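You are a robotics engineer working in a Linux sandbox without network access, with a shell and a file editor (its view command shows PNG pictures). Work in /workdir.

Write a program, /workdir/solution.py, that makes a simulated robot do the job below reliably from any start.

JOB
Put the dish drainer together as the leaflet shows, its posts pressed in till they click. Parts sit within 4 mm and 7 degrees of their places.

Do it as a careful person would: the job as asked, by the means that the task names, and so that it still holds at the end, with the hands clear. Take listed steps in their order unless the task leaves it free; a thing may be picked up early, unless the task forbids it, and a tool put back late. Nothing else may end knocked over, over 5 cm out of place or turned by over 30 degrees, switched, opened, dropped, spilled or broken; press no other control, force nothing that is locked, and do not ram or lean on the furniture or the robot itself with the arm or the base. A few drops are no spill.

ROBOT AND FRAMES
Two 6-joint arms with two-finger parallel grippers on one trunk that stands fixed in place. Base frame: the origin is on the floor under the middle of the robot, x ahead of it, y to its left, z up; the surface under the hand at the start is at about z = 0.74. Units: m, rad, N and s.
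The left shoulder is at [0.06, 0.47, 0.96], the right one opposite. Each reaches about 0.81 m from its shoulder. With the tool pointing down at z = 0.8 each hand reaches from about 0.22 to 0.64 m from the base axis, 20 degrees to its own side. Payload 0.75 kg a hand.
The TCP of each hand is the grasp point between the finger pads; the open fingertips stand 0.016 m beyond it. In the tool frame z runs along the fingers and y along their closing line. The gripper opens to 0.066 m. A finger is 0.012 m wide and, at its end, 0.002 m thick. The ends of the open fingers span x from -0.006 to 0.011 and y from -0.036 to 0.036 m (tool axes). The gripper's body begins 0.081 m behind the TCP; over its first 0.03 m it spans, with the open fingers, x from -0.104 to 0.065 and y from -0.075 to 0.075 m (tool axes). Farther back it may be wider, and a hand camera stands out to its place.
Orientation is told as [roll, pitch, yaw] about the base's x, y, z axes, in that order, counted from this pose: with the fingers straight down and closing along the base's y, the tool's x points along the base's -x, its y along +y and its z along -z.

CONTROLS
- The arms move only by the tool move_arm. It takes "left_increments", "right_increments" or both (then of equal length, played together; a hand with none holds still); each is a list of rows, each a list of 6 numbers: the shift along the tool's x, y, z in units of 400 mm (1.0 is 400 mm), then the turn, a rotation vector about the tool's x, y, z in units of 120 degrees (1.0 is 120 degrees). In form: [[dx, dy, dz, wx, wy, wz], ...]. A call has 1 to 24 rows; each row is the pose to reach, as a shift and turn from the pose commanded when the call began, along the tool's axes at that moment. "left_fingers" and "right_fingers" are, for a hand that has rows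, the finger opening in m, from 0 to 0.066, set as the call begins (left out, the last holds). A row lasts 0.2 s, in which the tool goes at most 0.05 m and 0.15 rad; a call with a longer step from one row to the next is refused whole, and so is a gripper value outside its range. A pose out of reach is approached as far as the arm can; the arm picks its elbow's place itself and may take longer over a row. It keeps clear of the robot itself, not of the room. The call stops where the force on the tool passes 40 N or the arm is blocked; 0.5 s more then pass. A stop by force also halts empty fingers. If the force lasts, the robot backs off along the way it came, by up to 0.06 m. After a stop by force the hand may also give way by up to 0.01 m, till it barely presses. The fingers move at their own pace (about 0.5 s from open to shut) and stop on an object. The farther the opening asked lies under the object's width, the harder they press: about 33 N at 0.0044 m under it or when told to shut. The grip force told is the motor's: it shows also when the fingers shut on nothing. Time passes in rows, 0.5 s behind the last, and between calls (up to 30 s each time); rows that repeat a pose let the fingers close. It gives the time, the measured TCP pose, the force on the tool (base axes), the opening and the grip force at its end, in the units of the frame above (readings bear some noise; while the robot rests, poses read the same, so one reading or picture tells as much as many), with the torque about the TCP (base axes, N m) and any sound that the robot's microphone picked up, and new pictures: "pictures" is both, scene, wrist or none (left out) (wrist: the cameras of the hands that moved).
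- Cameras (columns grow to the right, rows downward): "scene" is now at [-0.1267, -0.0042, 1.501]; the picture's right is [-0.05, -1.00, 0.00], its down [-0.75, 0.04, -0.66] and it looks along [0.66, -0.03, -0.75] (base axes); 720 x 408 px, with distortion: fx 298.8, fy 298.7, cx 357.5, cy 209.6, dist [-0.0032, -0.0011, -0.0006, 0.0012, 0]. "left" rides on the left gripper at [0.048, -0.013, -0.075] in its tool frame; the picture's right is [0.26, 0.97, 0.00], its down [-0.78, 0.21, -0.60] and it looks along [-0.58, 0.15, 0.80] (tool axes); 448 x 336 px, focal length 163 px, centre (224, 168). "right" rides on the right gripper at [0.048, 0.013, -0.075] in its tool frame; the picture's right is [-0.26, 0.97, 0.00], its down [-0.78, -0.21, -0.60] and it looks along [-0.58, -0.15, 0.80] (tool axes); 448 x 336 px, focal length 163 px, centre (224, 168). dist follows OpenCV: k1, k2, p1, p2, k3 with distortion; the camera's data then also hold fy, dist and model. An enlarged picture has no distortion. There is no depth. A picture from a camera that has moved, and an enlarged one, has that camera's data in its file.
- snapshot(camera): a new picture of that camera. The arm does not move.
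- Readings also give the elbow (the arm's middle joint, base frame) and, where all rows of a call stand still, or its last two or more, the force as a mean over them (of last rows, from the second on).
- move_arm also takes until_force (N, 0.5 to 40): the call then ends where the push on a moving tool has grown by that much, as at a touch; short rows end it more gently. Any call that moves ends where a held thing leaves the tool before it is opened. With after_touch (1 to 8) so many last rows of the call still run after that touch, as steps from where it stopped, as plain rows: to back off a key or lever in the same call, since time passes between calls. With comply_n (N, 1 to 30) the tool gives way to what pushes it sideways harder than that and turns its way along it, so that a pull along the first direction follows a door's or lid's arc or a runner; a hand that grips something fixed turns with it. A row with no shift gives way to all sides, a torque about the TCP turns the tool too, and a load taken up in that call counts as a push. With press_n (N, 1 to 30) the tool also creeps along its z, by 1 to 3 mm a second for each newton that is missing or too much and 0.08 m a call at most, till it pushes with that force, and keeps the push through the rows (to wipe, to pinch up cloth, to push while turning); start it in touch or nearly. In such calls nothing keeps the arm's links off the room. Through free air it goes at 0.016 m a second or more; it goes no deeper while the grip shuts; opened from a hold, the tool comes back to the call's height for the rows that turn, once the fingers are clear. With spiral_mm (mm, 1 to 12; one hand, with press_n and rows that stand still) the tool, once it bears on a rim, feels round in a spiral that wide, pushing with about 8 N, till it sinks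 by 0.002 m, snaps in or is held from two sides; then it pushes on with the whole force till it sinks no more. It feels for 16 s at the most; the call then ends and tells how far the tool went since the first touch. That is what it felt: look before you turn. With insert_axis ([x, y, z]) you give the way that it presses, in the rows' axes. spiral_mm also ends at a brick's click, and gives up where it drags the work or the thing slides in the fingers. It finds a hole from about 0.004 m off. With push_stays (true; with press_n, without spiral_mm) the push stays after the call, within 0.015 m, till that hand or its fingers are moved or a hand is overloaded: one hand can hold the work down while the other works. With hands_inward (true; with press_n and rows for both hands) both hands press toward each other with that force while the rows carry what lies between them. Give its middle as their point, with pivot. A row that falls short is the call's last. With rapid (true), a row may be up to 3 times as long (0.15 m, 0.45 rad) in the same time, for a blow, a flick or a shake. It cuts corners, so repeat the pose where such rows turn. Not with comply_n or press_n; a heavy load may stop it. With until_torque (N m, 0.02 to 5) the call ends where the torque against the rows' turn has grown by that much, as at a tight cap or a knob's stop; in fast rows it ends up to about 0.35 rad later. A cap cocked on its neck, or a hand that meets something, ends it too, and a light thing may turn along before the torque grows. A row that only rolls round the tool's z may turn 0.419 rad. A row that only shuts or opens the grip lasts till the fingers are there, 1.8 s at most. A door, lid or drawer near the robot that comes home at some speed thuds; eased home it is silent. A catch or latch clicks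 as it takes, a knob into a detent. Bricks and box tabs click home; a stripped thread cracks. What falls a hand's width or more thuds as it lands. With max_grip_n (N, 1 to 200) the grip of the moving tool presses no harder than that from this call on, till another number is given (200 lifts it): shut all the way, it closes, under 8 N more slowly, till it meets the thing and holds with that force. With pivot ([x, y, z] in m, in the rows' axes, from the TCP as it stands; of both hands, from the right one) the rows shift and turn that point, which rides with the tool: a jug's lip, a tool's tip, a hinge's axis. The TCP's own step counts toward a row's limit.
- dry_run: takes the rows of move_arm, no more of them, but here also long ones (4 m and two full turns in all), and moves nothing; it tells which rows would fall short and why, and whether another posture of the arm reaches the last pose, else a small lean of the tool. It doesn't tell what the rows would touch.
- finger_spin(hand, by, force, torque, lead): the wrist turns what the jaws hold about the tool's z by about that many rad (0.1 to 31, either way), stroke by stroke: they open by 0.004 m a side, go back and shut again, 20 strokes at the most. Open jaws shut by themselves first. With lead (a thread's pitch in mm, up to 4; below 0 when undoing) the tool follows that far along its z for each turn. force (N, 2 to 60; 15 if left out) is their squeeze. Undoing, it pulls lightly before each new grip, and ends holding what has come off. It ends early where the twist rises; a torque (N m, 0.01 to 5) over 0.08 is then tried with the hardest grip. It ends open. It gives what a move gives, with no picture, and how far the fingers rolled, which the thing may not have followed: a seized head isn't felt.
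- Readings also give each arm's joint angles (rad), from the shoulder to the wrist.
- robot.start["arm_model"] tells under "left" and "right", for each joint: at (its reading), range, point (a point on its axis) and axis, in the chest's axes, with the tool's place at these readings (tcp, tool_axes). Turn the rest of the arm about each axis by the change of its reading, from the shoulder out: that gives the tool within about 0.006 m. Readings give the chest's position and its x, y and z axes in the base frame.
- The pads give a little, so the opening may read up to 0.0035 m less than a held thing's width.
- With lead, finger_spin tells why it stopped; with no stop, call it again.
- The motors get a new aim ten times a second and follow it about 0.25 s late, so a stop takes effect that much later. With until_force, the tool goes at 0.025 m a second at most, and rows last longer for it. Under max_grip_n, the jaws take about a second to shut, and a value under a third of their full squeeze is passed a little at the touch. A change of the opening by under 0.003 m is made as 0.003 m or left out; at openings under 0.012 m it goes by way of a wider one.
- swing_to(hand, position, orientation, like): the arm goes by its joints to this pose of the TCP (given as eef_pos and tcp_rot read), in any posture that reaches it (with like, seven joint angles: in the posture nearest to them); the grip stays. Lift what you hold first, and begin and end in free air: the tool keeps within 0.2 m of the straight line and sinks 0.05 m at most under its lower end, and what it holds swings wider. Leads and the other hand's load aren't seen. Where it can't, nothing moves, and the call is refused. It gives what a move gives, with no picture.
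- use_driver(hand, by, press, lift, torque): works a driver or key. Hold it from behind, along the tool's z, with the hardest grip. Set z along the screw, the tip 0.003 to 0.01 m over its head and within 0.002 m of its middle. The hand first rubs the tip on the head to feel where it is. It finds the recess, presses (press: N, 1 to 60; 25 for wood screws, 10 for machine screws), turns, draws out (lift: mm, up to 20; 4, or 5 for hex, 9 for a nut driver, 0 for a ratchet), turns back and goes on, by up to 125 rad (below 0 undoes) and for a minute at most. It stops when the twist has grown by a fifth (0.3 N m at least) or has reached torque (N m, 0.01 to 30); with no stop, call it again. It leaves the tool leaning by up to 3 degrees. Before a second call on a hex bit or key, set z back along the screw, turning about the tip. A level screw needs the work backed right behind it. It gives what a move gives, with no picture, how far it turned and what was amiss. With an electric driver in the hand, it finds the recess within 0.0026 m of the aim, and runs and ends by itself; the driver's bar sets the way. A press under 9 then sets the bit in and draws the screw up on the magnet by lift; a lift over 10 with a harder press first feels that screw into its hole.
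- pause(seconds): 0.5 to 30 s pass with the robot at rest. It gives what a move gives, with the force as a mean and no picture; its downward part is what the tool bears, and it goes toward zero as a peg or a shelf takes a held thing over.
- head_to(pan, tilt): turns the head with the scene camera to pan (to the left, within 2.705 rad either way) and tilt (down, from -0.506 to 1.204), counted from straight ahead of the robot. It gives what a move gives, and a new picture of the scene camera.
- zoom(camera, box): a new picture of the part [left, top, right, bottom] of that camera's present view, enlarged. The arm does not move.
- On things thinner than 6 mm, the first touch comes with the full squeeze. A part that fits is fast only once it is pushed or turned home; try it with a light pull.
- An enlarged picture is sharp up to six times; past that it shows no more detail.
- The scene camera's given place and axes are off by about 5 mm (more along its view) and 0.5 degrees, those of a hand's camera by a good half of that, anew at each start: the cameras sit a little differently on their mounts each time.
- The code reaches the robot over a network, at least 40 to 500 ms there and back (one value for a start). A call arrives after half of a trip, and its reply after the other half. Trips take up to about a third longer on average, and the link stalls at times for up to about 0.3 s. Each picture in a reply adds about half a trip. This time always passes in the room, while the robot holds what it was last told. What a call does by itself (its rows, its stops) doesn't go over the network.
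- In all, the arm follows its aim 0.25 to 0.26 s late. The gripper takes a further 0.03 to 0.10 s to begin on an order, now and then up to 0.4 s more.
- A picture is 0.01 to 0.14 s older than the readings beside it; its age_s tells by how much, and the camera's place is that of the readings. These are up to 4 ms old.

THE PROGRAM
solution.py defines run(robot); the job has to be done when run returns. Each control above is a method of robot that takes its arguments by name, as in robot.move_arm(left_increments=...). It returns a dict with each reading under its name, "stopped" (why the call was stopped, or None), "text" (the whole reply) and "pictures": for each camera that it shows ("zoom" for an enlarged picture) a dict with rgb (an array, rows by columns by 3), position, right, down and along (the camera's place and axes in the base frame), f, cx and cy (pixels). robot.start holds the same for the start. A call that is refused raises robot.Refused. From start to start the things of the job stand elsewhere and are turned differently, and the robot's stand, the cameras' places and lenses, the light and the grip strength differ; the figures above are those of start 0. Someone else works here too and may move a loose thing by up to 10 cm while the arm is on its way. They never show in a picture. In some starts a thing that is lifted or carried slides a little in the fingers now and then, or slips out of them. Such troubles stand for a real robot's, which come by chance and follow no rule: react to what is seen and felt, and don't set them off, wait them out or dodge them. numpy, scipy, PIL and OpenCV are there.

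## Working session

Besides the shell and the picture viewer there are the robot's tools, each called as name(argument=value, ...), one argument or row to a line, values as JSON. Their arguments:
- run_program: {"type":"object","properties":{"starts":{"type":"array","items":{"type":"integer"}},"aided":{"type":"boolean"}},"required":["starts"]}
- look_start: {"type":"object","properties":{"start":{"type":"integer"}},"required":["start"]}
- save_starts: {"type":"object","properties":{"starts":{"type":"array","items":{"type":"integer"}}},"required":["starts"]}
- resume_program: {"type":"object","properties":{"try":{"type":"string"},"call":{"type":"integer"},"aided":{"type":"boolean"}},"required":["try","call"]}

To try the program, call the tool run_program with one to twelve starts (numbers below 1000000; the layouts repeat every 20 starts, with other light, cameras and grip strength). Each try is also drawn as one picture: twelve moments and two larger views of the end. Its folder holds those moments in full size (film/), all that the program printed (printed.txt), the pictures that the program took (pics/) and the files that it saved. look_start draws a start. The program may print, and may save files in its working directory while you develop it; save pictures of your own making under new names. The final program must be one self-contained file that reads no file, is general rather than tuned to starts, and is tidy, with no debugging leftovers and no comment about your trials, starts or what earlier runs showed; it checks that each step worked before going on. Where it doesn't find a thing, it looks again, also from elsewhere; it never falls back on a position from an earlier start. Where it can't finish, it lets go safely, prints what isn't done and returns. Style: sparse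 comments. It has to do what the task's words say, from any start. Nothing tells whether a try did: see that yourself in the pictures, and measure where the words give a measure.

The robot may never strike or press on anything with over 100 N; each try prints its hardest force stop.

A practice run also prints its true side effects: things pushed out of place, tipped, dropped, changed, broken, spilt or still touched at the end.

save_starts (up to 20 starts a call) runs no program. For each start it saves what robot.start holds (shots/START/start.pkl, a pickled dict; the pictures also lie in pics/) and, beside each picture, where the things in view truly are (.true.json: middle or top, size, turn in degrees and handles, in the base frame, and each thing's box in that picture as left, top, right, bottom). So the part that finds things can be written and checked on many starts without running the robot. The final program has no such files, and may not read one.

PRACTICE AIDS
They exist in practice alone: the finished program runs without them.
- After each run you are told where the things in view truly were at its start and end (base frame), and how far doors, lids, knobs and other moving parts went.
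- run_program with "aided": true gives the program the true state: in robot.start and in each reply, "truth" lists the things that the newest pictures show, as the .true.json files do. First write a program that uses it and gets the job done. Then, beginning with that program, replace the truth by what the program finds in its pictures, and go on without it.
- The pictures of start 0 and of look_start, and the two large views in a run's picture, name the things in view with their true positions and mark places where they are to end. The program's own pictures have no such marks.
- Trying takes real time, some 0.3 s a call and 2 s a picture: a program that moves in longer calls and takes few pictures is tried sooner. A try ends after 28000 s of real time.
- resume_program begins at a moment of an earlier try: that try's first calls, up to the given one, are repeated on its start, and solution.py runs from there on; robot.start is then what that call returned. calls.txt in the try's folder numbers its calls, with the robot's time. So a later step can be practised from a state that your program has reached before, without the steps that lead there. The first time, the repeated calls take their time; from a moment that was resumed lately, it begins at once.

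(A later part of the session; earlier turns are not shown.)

```bash
cd /workdir/dev; wc -l s*.py d_log.py; cat mk.sh; cat s1_core.py s2_models.py
```

```text
  410 s1_core.py
  327 s2_models.py
  215 s3_belief.py
  255 s4_rig.py
  188 s5_plan.py
  158 s6_find.py
  475 s7_job.py
   13 slides.py
   10 st.py
   47 d_log.py
 2098 total
cd /workdir/dev; cat s1_core.py s2_models.py s3_belief.py s4_rig.py s5_plan.py s6_find.py s7_job.py d_log.py $1 > ../solution.py; python -m pyflakes ../solution.py 2>/dev/null | head; python -c "import ast;ast.parse(open('/workdir/solution.py').read())"
import copy

import numpy as np
import cv2
from scipy.linalg import block_diag
from scipy.spatial import ConvexHull
from scipy.spatial.transform import Rotation

MM = 0.001
DEG = np.pi / 180
TABLE = 0.74
EX, EY, EZ = np.eye(3)
DOWN = np.diag([-1.0, 1.0, -1.0])
RNG = np.random.default_rng(0)


# ---------------------------------------------------------------- geometry

def rot(v):
    return cv2.Rodrigues(np.asarray(v, float))[0]


def rotvec(R):
    return Rotation.from_matrix(R).as_rotvec()


def frame(p=(0, 0, 0), R=None):
    T = np.eye(4)
    T[:3, 3] = p
    if R is not None:
        T[:3, :3] = R
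    return T


def flat(x, y, z, yaw=0.0):
    return frame((x, y, z), rot((0, 0, yaw)))


def inv(T):
    return frame(-T[:3, :3].T @ T[:3, 3], T[:3, :3].T)


def apply(T, P):
    return np.asarray(P, float) @ T[:3, :3].T + T[:3, 3]


def apply_each(frames, p):
    return frames[..., :3, :3] @ p + frames[..., :3, 3]


def twist(x):
    return frame(x[:3], rot(x[3:6]))


def untwist(T):
    return np.r_[T[:3, 3], rotvec(T[:3, :3])]


def nudged(T, x):
    """T shifted and turned about its own origin, along the outer frame's axes."""
    return frame(T[:3, 3] + x[:3], rot(x[3:6]) @ T[:3, :3])


def gap(A, B):
    """The nudge that takes A to B."""
    return np.r_[B[:3, 3] - A[:3, 3], rotvec(B[:3, :3] @ A[:3, :3].T)]


def raised(T, dz):
    return frame(T[:3, 3] + dz * EZ, T[:3, :3])


def along(T, dz):
    return T @ frame(dz * EZ)


def norm(v):
    return np.linalg.norm(v, axis=-1)


def unit(v):
    v = np.asarray(v, float)
    return v / np.maximum(norm(v), 1e-12)[..., None]


def wrap(a):
    return (a + np.pi) % (2 * np.pi) - np.pi


def yaw_of(T):
    return np.arctan2(T[1, 0] - T[0, 1], T[0, 0] + T[1, 1])


def tilt_of(T):
    return np.arccos(np.clip(T[2, 2], -1, 1))


def corners(lo, hi):
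    return np.array([(x, y, z) for x in (lo[0], hi[0]) for y in (lo[1], hi[1]) for z in (lo[2], hi[2])], float)


def solid(points):
    """A convex body as rows (n, d) with n.p + d <= 0 inside."""
    return np.unique(ConvexHull(points).equations.round(7), axis=0)


def box(lo, hi):
    return solid(corners(lo, hi))


def prism(x, y, r, z0, z1):
    a = np.arange(8) * np.pi / 4
    return solid([(x + r * np.cos(t), y + r * np.sin(t), z) for t in a for z in (z0, z1)])


def placed(T, solids):
    back = inv(T)
    return [s @ back for s in solids]


def distance(P, solids):
    """The least distance of the points from the bodies (a little short near corners)."""
    return min((s[:, :3] @ P.T + s[:, 3:]).max(0).min() for s in solids) if len(P) and solids else 1.0


def hidden(eye, P, solids):
    out = np.zeros(len(P), bool)
    D = P - eye
    length = norm(D)
    for s in solids:
        rate = D @ s[:, :3].T
        rate[np.abs(rate) < 1e-12] = 1e-12
        t = -(s[:, :3] @ eye + s[:, 3]) / rate
        enter = np.where(rate < 0, t, 0).max(1).clip(0)
        leave = np.where(rate > 0, t, 1).min(1).clip(None, 1)
        out |= (leave - enter) * length > 0.8 * MM
    return out


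# ---------------------------------------------------------------- edges
# A row holds a point, its tangent, its outward side, the picture channel that
# shows it, and the sign of that channel's outward change (0: either).

ANY, LIGHT, TEAL, YELLOW, WOOD = range(5)


def edge_rows(P, T, out, channel, sign):
    E = np.zeros((len(P), 11))
    E[:, :3], E[:, 3:6], E[:, 6:9], E[:, 9], E[:, 10] = P, T, out, channel, sign
    return E


def line(a, b, step=3 * MM):
    a, b = np.array(a, float), np.array(b, float)
    n = max(1, int(round(norm(b - a) / step)))
    return a + np.outer((np.arange(n) + 0.5) / n, b - a), np.tile(unit(b - a), (n, 1))


def arc(centre, r, u=EX, v=EY, a0=0.0, a1=2 * np.pi, n=12):
    a = a0 + (a1 - a0) * (np.arange(n) + 0.5) / n
    c, s = np.cos(a)[:, None], np.sin(a)[:, None]
    return centre + r * (c * u + s * v), c * v - s * u


def segment(a, b, out, channel=ANY, sign=0, step=3 * MM):
    return edge_rows(*line(a, b, step), out, channel, sign)


def ring(centre, r, channel=ANY, sign=0, u=EX, v=EY, n=12):
    P, T = arc(np.array(centre, float), r, u, v, n=n)
    return edge_rows(P, T, (P - centre) / r, channel, sign)


def tube(curve, r, eye, channel=ANY, sign=0):
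    C, T = curve
    side = unit(np.cross(T, C - eye))
    r = np.reshape(r, (-1, 1))
    return np.vstack([edge_rows(C + s * r * side, T, s * side, channel, sign) for s in (1, -1)])


def ball(centre, r, eye, channel=ANY, sign=0, n=20):
    d = unit(centre - eye)
    u = unit(np.cross(d, EZ + 0.01 * EX))
    return ring(centre, r, channel, sign, u, np.cross(d, u), n)


# ---------------------------------------------------------------- pictures

class View:
    BINS = 16

    def __init__(self, picture):
        self.rgb = np.asarray(picture["rgb"])
        self.h, self.w = self.rgb.shape[:2]
        self.f = picture["f"]
        self.centre = np.array([picture["cx"], picture["cy"]]) - 0.5
        axes = np.array([picture[k] for k in ("right", "down", "along")], float).T
        self.told = frame(picture["position"], Rotation.from_matrix(axes).as_matrix())
        self.pose = self.told
        self.cache = {}

    def pixels(self, P):
        """Pixels of points given in the camera's frame."""
        return self.centre + self.f * P[..., :2] / np.maximum(P[..., 2:], 0.005)

    def project(self, P):
        return self.pixels(apply(inv(self.pose), P))

    def rays(self, uv):
        xy = (np.atleast_2d(uv) - self.centre) / self.f
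        return np.c_[xy, np.ones(len(xy))] @ self.pose[:3, :3].T

    def on_level(self, uv, z):
        d = self.rays(uv)
        return self.pose[:3, 3] + d * ((z - self.pose[2, 3]) / d[:, 2])[:, None]

    def inside(self, uv, margin=2):
        return ((uv > margin) & (uv < np.array([self.w, self.h]) - 1 - margin)).all(-1)

    def logs(self):
        if "logs" not in self.cache:
            self.cache["logs"] = np.log(cv2.GaussianBlur(self.rgb.astype(np.float32), (0, 0), 0.7) + 12)
        return self.cache["logs"]

    def channel(self, which):
        r, g, b = cv2.split(self.logs())
        if which == LIGHT:
            return np.exp((r + g + b) / 3)
        if which == TEAL:
            return np.clip((g + b) / 2 - r, -0.1, 0.7)
        if which == WOOD:
            return np.clip(r - b, -0.25, 1.2)
        return np.clip((r + g) / 2 - b, 0.2, 1.6)

    def slope(self, which):
        if ("slope", which) not in self.cache:
            if which == ANY:
                g = self.slope(LIGHT)
                for other in (0.7 * self.slope(TEAL), 0.7 * self.slope(YELLOW)):
                    g = np.where((norm(other) > norm(g))[..., None], other, g)
            else:
                plane = self.channel(which)
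                g = np.dstack([cv2.Sobel(plane, -1, 1, 0), cv2.Sobel(plane, -1, 0, 1)]) / 8
                if which == LIGHT:
                    g /= cv2.GaussianBlur(plane, (0, 0), 4)[..., None]
            self.cache["slope", which] = g
        return self.cache["slope", which]

    def response(self, which, spread):
        """Edge evidence by direction, widened by `spread` pixels; maps shrink as it grows."""
        if ("raw", which) not in self.cache:
            g = self.slope(which)
            size = norm(g) + 1e-6
            weight = size ** 2 / (size ** 2 + 0.035 ** 2)
            maps = []
            for k in range(self.BINS):
                a = 2 * np.pi * k / self.BINS
                c = (g[..., 0] * np.float32(np.cos(a)) + g[..., 1] * np.float32(np.sin(a))) / size
                c = np.square(c if which == ANY else np.maximum(c, 0))
                maps.append(cv2.convertScaleAbs(np.square(np.square(c)) * weight, alpha=127))
            self.cache["raw", which] = maps
        if (which, spread) not in self.cache:
            shrink = max(1, spread // 2)
            maps = []
            for m in self.cache["raw", which]:
                if spread > 1:
                    m = cv2.dilate(cv2.blur(m, (2, 2)), np.ones((spread | 1, spread | 1), np.uint8))[::shrink, ::shrink]
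                maps.append(cv2.GaussianBlur(m, (0, 0), 0.6 * spread / shrink))
            maps = np.array(maps)
            maps = maps.astype(np.int8) - np.round(0.6 * maps.mean(0)).astype(np.int8)
            self.cache[which, spread] = np.pad(maps, ((0, 0), (1, 1), (1, 1))), shrink
        return self.cache[which, spread]


class Sight:
    """The visible edges of one thing in one view; `place(x)` is the thing in the camera's frame."""

    def __init__(self, view, edges, place, blockers=(), weight=1.0):
        self.view, self.edges, self.place, self.blockers, self.weight = view, edges, place, blockers, weight

    def prepare(self, x):
        T = self.place(x)
        E = self.edges(inv(T)[:3, 3])
        P = apply(T, E[:, :3])
        uv = self.view.pixels(P)
        keep = (P[:, 2] > 0.02) & self.view.inside(uv)
        keep[keep] = ~hidden(np.zeros(3), P[keep], self.blockers)
        E, P, uv = E[keep], P[keep], uv[keep]
        tangent = self.view.pixels(P + 1e-4 * E[:, 3:6] @ T[:3, :3].T) - uv
        out = self.view.pixels(P + 1e-4 * E[:, 6:9] @ T[:3, :3].T) - uv
        n = unit(tangent)[:, ::-1] * (1, -1)
        n *= np.where((n * out).sum(1) * np.where(E[:, 10] < 0, -1, 1) < 0, -1, 1)[:, None]
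        keep = norm(tangent) * P[:, 2] / self.view.f > 0.12e-4
        self.E, self.uv, self.normal, self.depth = E[keep], uv[keep], n[keep], P[keep, 2]
        return len(self.E)

    def jacobian(self, x, steps):
        J = np.zeros((len(self.E), 2, len(x)))
        for k in np.flatnonzero(steps):
            y = x.copy()
            y[k] += 0.01 * steps[k]
            J[:, :, k] = 100 * (self.view.pixels(apply(self.place(y), self.E[:, :3])) - self.uv)
        return J

    def evidence(self, uv, spread, rows=slice(None)):
        """Summed response for each set of pixels in uv (sets, points, 2)."""
        total = np.zeros(len(uv))
        normal, channel = self.normal[rows], self.E[rows, 9]
        k = np.round(np.arctan2(normal[:, 1], normal[:, 0]) * View.BINS / (2 * np.pi)).astype(int) % View.BINS
        for which in np.unique(channel):
            maps, shrink = self.view.response(int(which), spread)
            m = channel == which
            ij = (uv[:, m] / shrink + 1.5).astype(int)
            total += maps[k[m], ij[..., 1].clip(0, maps.shape[1] - 1), ij[..., 0].clip(0, maps.shape[2] - 1)].sum(1)
        return total / 127

    def offsets(self, reach):
        """For each point the distance along its normal to the picture's edge, and how clear that edge is."""
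        d = np.arange(-reach - 1, reach + 1.1, 0.5)
        at = (self.uv[:, None] + d[None, :, None] * self.normal[:, None]).astype(np.float32)
        rise = np.zeros(at.shape[:2])
        for which in np.unique(self.E[:, 9]):
            m = self.E[:, 9] == which
            g = cv2.remap(self.view.slope(int(which)), at[m], None, cv2.INTER_CUBIC)
            r = (g * self.normal[m, None]).sum(2)
            r = np.abs(r) if which == ANY else np.maximum(r, 0)
            rise[m] = r * (r / (norm(g) + 1e-6)) ** 2
        mid, before, after = rise[:, 1:-1], rise[:, :-2], rise[:, 2:]
        clear = mid ** 2 / (mid ** 2 + 0.03 ** 2)
        merit = (mid >= before) * (mid > after) * np.sqrt(mid) * np.exp(-(d[1:-1] / reach) ** 2)
        i, j = np.arange(len(mid)), merit.argmax(1)
        bend = np.minimum(before[i, j] - 2 * mid[i, j] + after[i, j], -1e-9)
        fine = np.clip(0.25 * (before[i, j] - after[i, j]) / bend, -0.25, 0.25)
        return d[1:-1][j] + fine, clear[i, j] * (merit[i, j] > 0)


class Fit:
    """Finds the x (prior: zero mean, deviations sigma) that lays the sights' edges on the pictures."""

    def __init__(self, sights, sigma, x=None):
        self.sights = sights
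        self.sigma = np.array(sigma, float)
        self.x = np.zeros(len(self.sigma)) if x is None else np.array(x, float)
        self.cov = np.diag(self.sigma ** 2)
        self.support, self.count = 0.0, 0

    def seen(self):
        return [s for s in self.sights if s.prepare(self.x)]

    def find(self, tries=1500):
        sights = self.seen()
        if sights:
            doubt = np.median(np.concatenate([norm(norm(s.jacobian(self.x, self.sigma))) for s in sights]))
            self.search([s for s in (16, 8, 4) if s < 0.7 * doubt] + [2], tries).refine()
        return self

    def search(self, spreads, tries):
        scale = np.where(self.sigma > 0, self.sigma, 1)
        root = np.diag((self.sigma > 0) * 1.0)
        for spread in spreads:
            sights = self.seen()
            count = sum(len(s.E) for s in sights)
            if not count:
                break
            rows = slice(None, None, 1 + count // 260)
            J = [s.jacobian(self.x, self.sigma)[rows] for s in sights]
            points = sum(len(j) * s.weight for j, s in zip(J, sights))
            motion = sum(j.reshape(-1, len(scale)).T @ j.reshape(-1, len(scale)) for j in J) / sum(map(len, J))
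            local = np.linalg.cholesky(np.linalg.inv(motion / spread ** 2 + 2 * np.eye(len(scale)))) * (self.sigma > 0)[:, None]
            if spread != spreads[0]:
                root = 1.5 * local

            def score(Z):
                total = sum(s.weight * s.evidence(s.uv[rows] + (Z @ j.reshape(-1, len(scale)).T).reshape(len(Z), -1, 2),
                                                  spread, rows) for s, j in zip(sights, J))
                return total / points - 0.004 * ((Z + self.x / scale) ** 2).sum(1)

            Z = RNG.normal(size=(tries if spread == spreads[0] else 300, len(scale))) @ root.T
            Z[0] = 0
            S = score(Z)
            for keep, size in ((40, 1.0), (30, 0.8), (20, 0.6), (10, 0.45), (6, 0.3), (4, 0.2)):
                best = np.argsort(-S)[:keep]
                new = Z[RNG.choice(best, 300)] + size * RNG.normal(size=(300, len(scale))) @ local.T
                Z, S = np.vstack([Z[best], new]), np.r_[S[best], score(new)]
            self.x = self.x + Z[S.argmax()] * self.sigma
        return self

    def refine(self, reaches=(4, 3, 2, 2, 1.5)):
        scale = np.where(self.sigma > 0, self.sigma, 1)
        for reach in reaches:
            sights = self.seen()
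            if not sights:
                self.support = 0.0
                break
            A = np.vstack([(s.jacobian(self.x, self.sigma) * s.normal[:, :, None]).sum(1) for s in sights])
            found = [s.offsets(reach) for s in sights]
            d, clear = (np.concatenate(c) for c in zip(*found))
            trust = np.concatenate([s.weight / (1 + (0.25 * MM * s.view.f / s.depth) ** 2) for s in sights])
< truncated lines 412-432 >
... step=5):
    """Points on the surface of a box given in mm."""
    axes = [np.linspace(a, b, int(np.ceil((b - a) / step)) + 1) for a, b in zip(lo, hi)]
    P = np.stack(np.meshgrid(*axes), -1).reshape(-1, 3)
    return P[((P == lo) | (P == hi)).any(1)] * MM


def rod(a, b, r):
    cube = corners(-r * np.ones(3), r * np.ones(3))
    return solid(np.vstack([a + cube, b + cube]))


class Gripper:
    """In the tool's frame; the finger is the one on the +y side, with its pad at y = 0."""
    tip = mm((-2, 0, 16), (9, 0, 16), (-2, 3, 16), (9, 3.5, 16))
    knuckle = mm((-19, 0, -30), (26, 0, -30), (-12, 24, -30), (19, 24, -30))
    root = corners(mm(-22, 0, -81), mm(27, 27, -30))
    boxes = [((-30, -75, -112), (32, 75, -81)), ((-110, -24, -140), (-30, 24, -81)),
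             ((36, -24, -98), (66, 24, -68)), ((-38, -38, -235), (38, 38, -112))]
    core = mm((3, 0, 8, 7), (3, 0, -10, 14), (3, 0, -30, 22), (3, 0, -55, 24), (0, 0, -90, 28), (0, 50, -96, 20), (0, -50, -96, 20),
              (-80, 0, -110, 26), (50, 0, -83, 15))
    finger = [solid(np.vstack([tip, knuckle])), solid(root)]
    shade = solid(mm((-1.3, 0, 16), (8, 0, 16), (8, 3.4, 16), (-1.3, 2, 16), (24, 33, -60), (24, 0, -60), (-28, 0, -60), (-20, 30, -60)))
    body = [box(mm(*lo), mm(*hi)) for lo, hi in boxes]
    body_cloud = np.vstack([slab(lo, hi, 12) for lo, hi in boxes])

    @classmethod
    def both(cls, P, width):
        P = P + width / 2 * EY
        return np.vstack([P, P * (1, -1, 1)])

    @classmethod
    def fingers(cls, width):
        """What the fingers hide from a camera."""
        solids = placed(frame(width / 2 * EY), [cls.shade])
        return solids + [s * (1, -1, 1, 1) for s in solids]

    @classmethod
    def outline(cls, width):
        return np.vstack([cls.both(np.vstack([cls.tip, cls.knuckle, cls.root]), width)]
                         + [corners(mm(*lo), mm(*hi)) for lo, hi in cls.boxes])

    @classmethod
    def cloud(cls, width):
        t = np.linspace(0, 1, 12)[:, None, None]
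        rings = (1 - t) * cls.tip + t * cls.knuckle
        P = np.vstack([rings.reshape(-1, 3), ((rings + rings[:, [1, 3, 0, 2]]) / 2).reshape(-1, 3), slab((-22, 0, -81), (27, 27, -30), 9)])
        return np.vstack([cls.both(P, width), cls.body_cloud])

    @classmethod
    def distance(cls, P, width):
        """How near the points come to the gripper."""
        P = P[(np.abs(P - mm(-22, 0, -110)) < mm(120, 110, 160)).all(1)]
        folded = np.c_[P[:, 0], np.abs(P[:, 1]) - width / 2, P[:, 2]]
        return min(distance(folded, cls.finger), distance(P[P[:, 2] < -0.035], cls.body))

    @staticmethod
    def edges(width):
        E = []
        for s in (1, -1):
            near, far = mm(8.0, s * 3.45, 16) + s * width / 2 * EY, mm(-1.3, 0, 16) + s * width / 2 * EY
            back, inner = mm(4.3, s * 7.8, -20), mm(-7.07, s * 2.0, -20)
            E.append(segment(near + 0.05 * back, near + back, (1, 0.3 * s, 0), LIGHT, 1, 1.5 * MM))
            E.append(segment(far + 0.05 * inner, far + inner, -s * EY, LIGHT, 1, 1.5 * MM))
            E.append(segment(far, far + mm(9, 0, 0), (0, -s, 0.3), LIGHT, 1, 1.5 * MM))
        return np.vstack(E)


# ---------------------------------------------------------------- the kit
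# Sizes in mm. Each thing's origin is the middle of its underside.

def join(curves):
    return tuple(np.vstack(c) for c in zip(*curves))


def column(x, y, r, z0, z1):
    return np.vstack([arc(mm(x, y, z), r * MM, n=8)[0] for z in np.linspace(z0, z1, int((z1 - z0) / 5) + 2)])


def walls(a, b, z0, z1, t, x=0.0, y=0.0):
    return [((x - a, y - b, z0), (x - a + t, y + b, z1)), ((x + a - t, y - b, z0), (x + a, y + b, z1)),
            ((x - a, y - b, z0), (x + a, y - b + t, z1)), ((x - a, y + b - t, z0), (x + a, y + b, z1))]


def box_edges(eye, lo, hi, channel, sign, step=3):
    """The outline of a box in `channel`, and its creases in any."""
    lo, hi, E = mm(*lo), mm(*hi), []
    for k in range(3):
        i, j = (k + 1) % 3, (k + 2) % 3
        for si in (-1, 1):
            for sj in (-1, 1):
                a, b, out = lo.copy(), hi.copy(), np.zeros(3)
                a[i] = b[i] = hi[i] if si > 0 else lo[i]
                a[j] = b[j] = hi[j] if sj > 0 else lo[j]
                out[i], out[j] = si, sj
                facing = int(si * (eye[i] - a[i]) > 0) + int(sj * (eye[j] - a[j]) > 0)
                if facing:
                    E.append(segment(a, b, out, *((channel, sign) if facing == 1 else (ANY, 0)), step * MM))
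    return np.vstack(E)


def frame_edges(a, b, z, channel=ANY, sign=0, x=0.0, y=0.0, trim=0.0, step=3):
    c, E = mm(x, y, z), []
    for out, run, d, half in ((EX, EY, a, b), (-EX, EY, a, b), (EY, EX, b, a), (-EY, EX, b, a)):
        mid, arm = c + out * d * MM, run * (half - trim) * MM
        E.append(segment(mid - arm, mid + arm, out, channel, sign, step * MM))
    return np.vstack(E)


class Grasp:
    """The tool's pose in a thing's frame, for fingers that close along `closing` on `point`."""

    def __init__(self, point, closing, approach, width, cost, depth=4.0, slack=8.0, side=3.0):
        R = np.c_[np.cross(closing, approach), closing, approach]
        self.pad = mm(side, 0, depth)
        self.pose = frame(mm(*point) - R @ self.pad, R)
        self.width = width * MM
        self.opening = min((width + 2 * slack) * MM, 0.066)
        self.cost = cost + 0.5 * (np.arccos(np.clip(-approach[2], -1, 1)) / (35 * DEG)) ** 2


def fan(point, closing, width, cost, pitches, approach=-EZ, **options):
    """Grasps that lean about the closing line, with the hand either way round."""
    return [Grasp(point, s * closing, rot(p * DEG * closing) @ approach, width, cost, **options) for p in pitches for s in (1, -1)]


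class Shape:
    boxes, columns, floors = (), (), ()
    folds = 2
    trust = 0.6
    falls = pokes = ()

    def __init__(self):
        self.solids = [box(mm(*lo), mm(*hi)) for lo, hi in list(self.boxes) + list(self.floors)]
        self.solids += [prism(*mm(x, y, r, z0, z1 - 1.2)) for x, y, r, z0, z1 in self.columns]
        self.cloud = np.vstack([slab(*b) for b in self.boxes] + [column(*c) for c in self.columns])
        self.measure()

    def measure(self):
        self.flats = [box(mm(*lo), mm(*hi)) for lo, hi in self.floors]
        P = np.vstack([self.cloud] + [corners(mm(*lo), mm(*hi)) for lo, hi in self.floors])
        self.hull = P[ConvexHull(P).vertices]
        self.envelope = solid(self.hull)
        self.middle = (P.min(0) + P.max(0)) / 2
        self.turns = np.array([flat(0, 0, 0, 2 * np.pi * k / self.folds) for k in range(self.folds)])
        self.grasps = self.holds()

    def holds(self):
        return []

    def rests(self, fallen):
        """The ways it can stand or lie, each with the turn after which it looks the same."""
        ways = [(np.eye(3), 2 * np.pi / self.folds)] + [(rot(np.array(v) * DEG), 2 * np.pi) for v in self.falls if fallen]
        floor = TABLE if self.floors else TABLE + 0.007
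        return [(frame((0, 0, floor - (self.hull @ R[2]).min()), R), period) for R, period in ways]

    def visible(self, eye):
        E = self.edges(eye)
        return E[~hidden(eye, E[:, :3], self.solids)]


class Base(Shape):
    HOOPS = [(-144.2 + 30 * k, -31.9) for k in range(6)]
    POSTS = [(-127.2 + 84 * k, 74.1) for k in range(4)]
    PEGS, WELL, FLOOR = (55.0, -31.9), (123.1, -31.9), 8.0
    floors = [((-163, -108, 0), (163, 108, FLOOR))]
    boxes = walls(164, 109, 0, 19, 3) + walls(31.5, 55.5, FLOOR, 21.5, 2, *WELL)
    columns = ([(x, y + s, 7.3, 8, 26) for x, y in HOOPS for s in (-45, 45)] + [(x, y, 9.4, 8, 24) for x, y in POSTS]
               + [(55.0, -31.9 + s, 3, 8, 20) for s in (-24, 24)])
    folds, trust = 1, 0.42

    def edges(self, eye):
        E = []
        for x, y, r, _, z in self.columns:
            if r > 5:
                bore, drop = (3.1, 1.0) if r < 8 else (4.5, 0.65)
                E.append(ring(mm(x, y, z - drop), bore * MM, LIGHT, 1))
            E.append(ring(mm(x, y, z), (r if r > 5 else 2.07) * MM, LIGHT, -1, n=12 if r > 5 else 6))
        for out, run, d, half in ((EX, EY, 162.5, 90), (-EX, EY, 162.5, 90), (EY, EX, 107.9, 145), (-EY, EX, 107.9, 145)):
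            if eye @ out < d * MM:
                mid = out * d * MM + mm(0, 0, 18.2)
                rim = tube(line(mid - run * half * MM, mid + run * half * MM, 6 * MM), 2 * MM, eye, LIGHT, 1)
                E.append(rim[rim[:, 6:9] @ (out + 0.3 * EZ) > 0])
        return np.vstack(E + [frame_edges(32.3, 56.35, 22.2, LIGHT, -1, *self.WELL, trim=5, step=5)])


class Hoop(Shape):
    feet = mm((0, 45, 0), (0, -45, 0))
    trust, falls = 0.52, [(0, 90, 0)]

    def __init__(self):
        y, z, r = mm(45, 85, 22.5)
        parts = [line((0, r - y, z), (0, y - r, z))]
        for s in (-1, 1):
            parts += [line((0, s * y, 0.001), (0, s * y, 0.03), 2 * MM), line((0, s * y, 0.03), (0, s * y, z - r)),
                      arc(np.array([0, s * (y - r), z - r]), r, s * EY, EZ, 0, np.pi / 2, 7)]
        self.wire = join(parts)
        self.cloud = np.vstack([self.wire[0] + 3 * MM * d for d in (EX, -EX, EY, -EY, EZ)] + [self.feet])
        path = mm((0, -45, 0), (0, -45, 71), (0, -31, 85), (0, 31, 85), (0, 45, 71), (0, 45, 0))
        self.solids = [rod(a, b, 2.2 * MM) for a, b in zip(path, path[1:])] + [prism(*mm(0, y, 4.2, 15, 18.5)) for y in (-45, 45)]
        self.measure()

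    def holds(self):
        # A pinch on the straight bar lets the hoop swing; the bend does not.
        return fan((0, 40.5, 76.5), EX, 6, 0.0, range(-60, 61, 10))

    def edges(self, eye):
        ends = np.vstack([ring(foot + 0.8 * MM * EZ, 2.95 * MM, n=10) for foot in self.feet])
        return np.vstack([tube(self.wire, 2.95 * MM, eye), ends[(ends[:, 6:9] * unit((eye - ends[:, :3]) * (1, 1, 0))).sum(1) > 0.5]])

    def visible(self, eye):
        return self.edges(eye)


class Dish(Shape):
    boxes = walls(25, 42, 0, 26, 2.8) + [((-25, -42, 0), (25, 42, 2.5))]
    feet = mm((0, 24, 3), (0, -24, 3))
    falls = [(0, 90, 0), (90, 0, 0), (180, 0, 0)]

    def holds(self):
        pitches = range(-48, 49, 12)
        pinches = [((23.5, y, 19), EX, abs(y) / 50) for y in (0, -27, 27)] + [((x, 40.5, 19), EY, 0.3 + abs(x) / 30) for x in (0, -9, 9)]
        return sum((fan(point, closing, 3, cost, pitches, depth=7) for point, closing, cost in pinches),
                   fan((0, 0, 15), EX, 50, 0.0, pitches, depth=7))

    def edges(self, eye):
        return np.vstack([box_edges(eye, (-25.05, -42.1, 0), (25.05, 42.1, 26), YELLOW, -1), frame_edges(22.1, 39.1, 26)]
                         + [ring(mm(0, y, 3), 4.85 * MM, YELLOW, 1) for y in (-24, 24)])


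class Cup(Shape):
    SLOTS = (-17.0, 17.0)
    boxes = (walls(28, 52, 0, 80, 2.8) + [((-28, -52, 0), (28, 52, 2.5))]
             + [((x - 2, y - 4, 3), (x + 2, y + 4, 79)) for y in SLOTS for x in (-23, 23)])
    feet = mm((25, 49, 80), (-25, 49, 80), (25, -49, 80), (-25, -49, 80))
    falls = Dish.falls

    def holds(self):
        pitches = range(-48, 49, 12)
        return (fan((0, 0, 62), EX, 56, 0.0, pitches) + fan((0, 28, 62), EX, 56, 0.6, pitches)
                + fan((26.5, 0, 71), EX, 3, 0.8, pitches, depth=6) + fan((0, 50.5, 71), EY, 3, 1.0, pitches, depth=6))

    def edges(self, eye):
        return np.vstack([box_edges(eye, (-28, -52, 0), (28, 52, 80), TEAL, -1), frame_edges(25.1, 49.1, 80)])


class Divider(Shape):
    boxes = [((-24.4, -1.4, 0), (24.4, 1.4, 73.5)), ((-12, -1.4, 73.5), (12, 1.4, 98))]
    feet = mm((24, 0, 0), (-24, 0, 0), (24, 0, 74), (-24, 0, 74))
    trust, falls = 0.5, [(90, 0, 0)]

    def holds(self):
        return fan((0, 0, 90), EY, 3, 0.0, range(-60, 61, 10), depth=6)

    def edges(self, eye):
        w, z, t, r, h, b = mm(24.5, 73.8, 13, 7.2, 100, 1.5)
        parts = [(line((r - t, 0, h), (t - r, 0, h), 2 * MM), EZ), (line((0.004 - w, 0, 0), (w - 0.004, 0, 0)), -EZ)]
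        for s in (-1, 1):
            bend = arc(np.array([s * (t - r), 0, h - r]), r, s * EX, EZ, 0, np.pi / 2, 4)
            parts += [(line((s * w, 0, 0.004), (s * w, 0, z)), s * EX), (line((s * w, 0, z), (s * t, 0, z), 2 * MM), EZ),
                      (line((s * t, 0, z), (s * t, 0, h - r), 2 * MM), s * EX), (bend, unit(bend[0] - (s * (t - r), 0, h - r)))]
        E = np.vstack([edge_rows(P, T, out, ANY, 0) for (P, T), out in parts])
        near = 1.0 if eye[1] > 0 else -1.0
        side = np.where(((eye - E[:, :3]) * E[:, 6:9]).sum(1) > 0, -near, near)
        E[:, 1], E[:, 7] = side * b, side
        return E


class Post(Shape):
    columns = [(0, 0, 4, 0, 13), (0, 0, 7.3, 13, 60), (0, 0, 6.5, 58, 98), (0, 0, 7.3, 98, 108), (0, 0, 4, 108, 111)]
    feet = mm((0, 0, 0), (0, 0, 20))
    folds, trust, falls = 36, 0.55, [(0, 90, 0)]
    # Ways to put the lowest edge of the nearly shut fingers on its head.
    pokes = [Grasp((0, 0, 111), EY, rot(p * DEG * EY) @ -EZ, 4, 0.0, depth=16, slack=0, side=3.5 - np.clip(0.225 * p, -4.5, 4.5))
             for p in range(-60, 61, 10)]

    def holds(self):
        return fan((0, 0, 84), EY, 13.5, 0.0, range(-65, 66, 5))[::2]

    def edges(self, eye):
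        shaft = line(mm(0, 0, 16), mm(0, 0, 94), 3.3 * MM)
        top = ball(mm(0, 0, 103.3), 7.6 * MM, eye)
        E = [tube(shaft, np.linspace(7.8, 6.35, len(shaft[0])) * MM, eye, TEAL, -1), top[top[:, 8] > -0.3],
             tube(line(mm(0, 0, 2), mm(0, 0, 11), 2 * MM), 3.9 * MM, eye, TEAL, -1)]
        front = unit(eye * (1, 1, 0))
        for z, r, out in ((0.4, 3.5, -EZ), (96.5, 6.9, EZ)):
            E.append(edge_rows(*arc(mm(0, 0, z), r * MM, front, np.cross(EZ, front), -0.8, 0.8, 5), out, TEAL, -1))
        return np.vstack(E)

    def visible(self, eye):
        E = self.edges(eye)
        return E[~hidden(eye, E[:, :3], self.solids[1:2])]


class HoopBoard(Shape):
    HOOPS = [(-90 + 36 * k, 0) for k in range(6)]
    floors = [((-119, -119, 0), (119, 119, 10))]
    columns = [(x, s, 6.8, 10, 36) for x, _ in HOOPS for s in (-45, 45)]
    trust = 0.4

    def edges(self, eye):
        E = [box_edges(eye, (-119.6, -119.6, 0), (119.6, 119.6, 9.8), WOOD, -1, 8)]
        for x, y, r, _, z in self.columns:
            E += [ring(mm(x, y, z), r * MM, n=8), tube(line(mm(x, y, 14), mm(x, y, 34), 7 * MM), r * MM, eye)]
        return np.vstack(E)


class PostBoard(Shape):
    POSTS = [(-84.5 + 56 * k, 84.5) for k in range(4)]
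    DIVIDERS = [(-88, -73), (-88, -21)]
    floors = HoopBoard.floors
    boxes = [((x - 19.5, y - 7, 10), (x + 19.5, y + 7, 27)) for x, y in DIVIDERS]
    columns = [(x, y, 8, 10, 28) for x, y in POSTS]
    folds, trust = 1, 0.4

    def edges(self, eye):
        return np.vstack([box_edges(eye, (-119.6, -119.6, 0), (119.6, 119.6, 9.8), WOOD, -1, 8)]
                         + [box_edges(eye, lo, hi, ANY, 0, 5) for lo, hi in self.boxes]
                         + [ring(mm(x, y, 27.6), 7.8 * MM, n=8) for x, y in self.POSTS])
```

```bash
cd /workdir/dev; cat s5_plan.py
```

```text
# ---------------------------------------------------------------- planning

class Seat:
    """A place in a host, or on the table; a part rises by `depth` mm before it is free of it."""

    def __init__(self, host, x, y, z, depth, yaw=0.0):
        self.host, self.pose, self.depth = host, flat(*mm(x, y, z), yaw), depth * MM


BACK = 0.05


class Room:
    """What a hand and its load have to keep clear of, as things stand."""

    def __init__(self, rig, arm, but=()):
        clouds, self.flats = [], list(rig.keep_out) + [np.array([[0, -a.out, 0, a.wall]]) for a in rig.arms.values()]
        for thing in rig.things:
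            if thing.known and not any(link in but or link is arm for link in thing.chain()):
                T = rig.where(thing)
                clouds.append(apply(T, thing.shape.cloud))
                self.flats += placed(T, thing.shape.flats)
        clouds += [apply(other.pose, Gripper.cloud(other.width)) for other in rig.arms.values() if arm and other is not arm]
        self.cloud = np.vstack(clouds + [np.zeros((0, 3))])

    def around(self, p, radius):
        return self.cloud[norm(self.cloud - p) < radius]

    def floor(self, P):
        return min(P[:, 2].min() - TABLE, distance(P, self.flats))

    def clearance(self, T, width, load=None, cloud=None):
        """`load` is a shape and its pose in the tool's frame."""
        P = apply(inv(T), self.cloud if cloud is None else cloud)
        least = min(Gripper.distance(P, width), self.floor(apply(T, Gripper.outline(width))))
        if load:
            shape, held = load
            P = apply(inv(held), P)
            least = min(least, distance(P[norm(P - shape.middle) < 0.11], [shape.envelope]), self.floor(apply(T @ held, shape.hull)))
        return least


def crowding(clearance):
    return np.inf if clearance < 1.5 * MM else (max(9 * MM - clearance, 0) / (4 * MM)) ** 2


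class Access:
    """What it costs each arm to hold a shape at a pose, by grasp and by turn of the shape's symmetry."""

    def __init__(self, rig, thing, pose, rise, grasps=None):
        self.grasps = grasps or thing.shape.grasps
        self.holds = np.array([thing.shape.turns @ g.pose for g in self.grasps])
        self.tools = pose @ self.holds
        self.lift = rise * pose[:3, 2]
        self.room = Room(rig, None, [thing])
        self.near = self.room.around(pose[:3, 3], 0.3)
        self.own = thing.shape.cloud
        self.reach = {}
        for arm in rig.arms.values():
            stops = [self.tools, self.tools @ frame(-BACK * EZ), frame(self.lift) @ self.tools]
            self.reach[arm] = np.max([arm.comfort(T)[1] for T in stops], 0)
        self.fit = np.full(self.tools.shape[:2], np.nan)

    def check(self, f, s):
        g, T = self.grasps[f], self.tools[f, s]
        stops = ((T, g.opening), (along(T, -BACK / 2), g.opening), (along(T, -BACK), g.opening), (frame(self.lift) @ T, g.width))
        cost = 0.0
        for tool, width in stops:
            cost = max(cost, crowding(self.room.clearance(tool, width, cloud=self.near)))
            if np.isinf(cost):
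                break
        self.fit[f, s] = cost

    def cost(self, arm):
        """Hopeful where the room has not been checked yet."""
        return self.reach[arm] + np.nan_to_num(self.fit, nan=0.0, posinf=np.inf)

    def checked(self, f, s):
        if not np.isnan(self.fit[f, s]):
            return True
        self.check(f, s)
        return False


class Planner(Rig):
    keep_out = ()
    PARK = (0.32, 0.46, 1.02)

    def other(self, arm):
        return next(a for a in self.arms.values() if a is not arm)

    def load(self, arm):
        part = self.held(arm)
        return part and (part.shape, self.belief.value[part.name])

    def rating(self, arm, shape):
        """The grasps' own costs, raised where the hand's camera would not see the part's feet."""
        if shape not in arm.ratings:
            costs = []
            for g in shape.grasps:
                P = apply(inv(g.pose), shape.feet)
                seen = arm.whole.inside(arm.whole.pixels(apply(inv(arm.mount), P)), 8) & ~hidden(arm.mount[:3, 3], P, Gripper.fingers(g.width))
                fits = Gripper.distance(apply(inv(g.pose), shape.cloud), g.opening) > 3 * MM
                costs.append(g.cost + 1.2 * (1 - seen.mean()) + 1.5 * (not seen.any()) if fits else np.inf)
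            arm.ratings[shape] = np.array(costs)
        return arm.ratings[shape]

    def direct(self, arm, shape, source, target):
        """The cheapest grasp that serves at both ends: (cost, grasp index, turn at the source)."""
        own = self.rating(arm, shape)
        while True:
            a, b = source.cost(arm), target.cost(arm)
            total = own + 0.6 * a.min(1) + b.min(1)
            f = total.argmin()
            if np.isinf(total[f]) or (source.checked(f, a[f].argmin()) and target.checked(f, b[f].argmin())):
                return total[f], f, a[f].argmin()

    def easiest(self, arm, access):
        """The cheapest way to hold the shape there: (cost, grasp index, turn)."""
        own = np.array([g.cost for g in access.grasps])[:, None]
        while True:
            total = own + access.cost(arm)
            f, s = np.unravel_index(total.argmin(), total.shape)
            if np.isinf(total[f, s]) or access.checked(f, s):
                return total[f, s], f, s

    def lifted(self, arm, q, height, load):
        """Joints that put the hand and its load above `height`, drawn in as far as the reach needs."""
        T = arm.true(q)
        low = apply(T, Gripper.outline(arm.width))[:, 2].min()
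        if load:
            low = min(low, apply(T @ load[1], load[0].hull)[:, 2].min())
        if low >= height:
            return q
        T = raised(T, height - low)
        inward = unit((arm.chain.shoulder - T[:3, 3]) * (1, 1, 0))
        for k in range(30):
            q, far = arm.joints(frame(0.005 * k * inward) @ T)
            if far < 0.59:
                break
        return q

    def route(self, arm, goal, width, margin):
        """Joint waypoints to `goal` by the lowest way that is clear."""
        room, load = Room(self, arm), self.load(arm)
        ends = [(arm.true(q)[:3, 3], room.clearance(arm.true(q), width, load)) for q in (arm.q, goal)]
        best = None
        for height in TABLE + np.array([0, 0.05, 0.07, 0.09, 0.11, 0.13, 0.15, 0.18, 0.22]):
            stops = [arm.q, self.lifted(arm, arm.q, height, load), self.lifted(arm, goal, height, load), goal]
            short = 0.0
            for q0, q1 in zip(stops, stops[1:]):
                for q in self.joint_line(arm, q0, q1, 0.02) if q0 is not q1 else []:
                    T = arm.true(q)
                    need = min([margin] + [c - 1.5 * MM + 0.2 * norm(T[:2, 3] - p[:2]) for p, c in ends])
                    short = max(short, need - room.clearance(T, width, load))
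            if best is None or short < max(best[0] - MM, 1e-9):
                best = short, stops
            if short <= 0:
                break
        note("  route", arm.name, "h %.2f short %.1f" % (height, best[0] / MM))  # DEV
        if best[0] > 0.6 * margin:
            raise Trouble("there is no clear way for the %s hand" % arm.name)
        return best[1]

    def travel(self, arm, T, width=None, margin=0.022):
        stops = self.route(arm, arm.joints(T)[0], max(arm.width, width or 0), margin)
        path = [q for q0, q1 in zip(stops, stops[1:]) if q0 is not q1 for q in self.joint_line(arm, q0, q1)]
        stopped = self.follow(arm, path, width=width)
        if stopped:
            raise Trouble("the %s hand was stopped on its way" % arm.name)

    def parking(self, arm):
        return frame(np.array(self.PARK) * (1, arm.out, 1), DOWN)

    def aimed(self, arm, eye, target):
        """The easiest pose that has the hand's camera at `eye`, looking past the fingers at `target`."""
        ray, way = unit(np.array([-0.12, 0, 1])), unit(target - eye)
        R = Rotation.align_vectors([way], [ray])[0].as_matrix()
        poses = np.array([frame(eye, rot(a * way) @ R) @ frame(-arm.mount[:3, 3]) for a in np.arange(12) * np.pi / 6])
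        q, cost = arm.comfort(poses)
        cost = cost + 0.3 * q[:, 5] ** 2
        return poses[cost.argmin()] if np.isfinite(cost.min()) else None

    def go(self, arm, T, margin=0.022):
        if norm(arm.pose[:3, 3] - T[:3, 3]) > 0.04 or norm(gap(arm.pose, T)[3:]) > 0.15:
            self.travel(arm, T, margin=margin)
```

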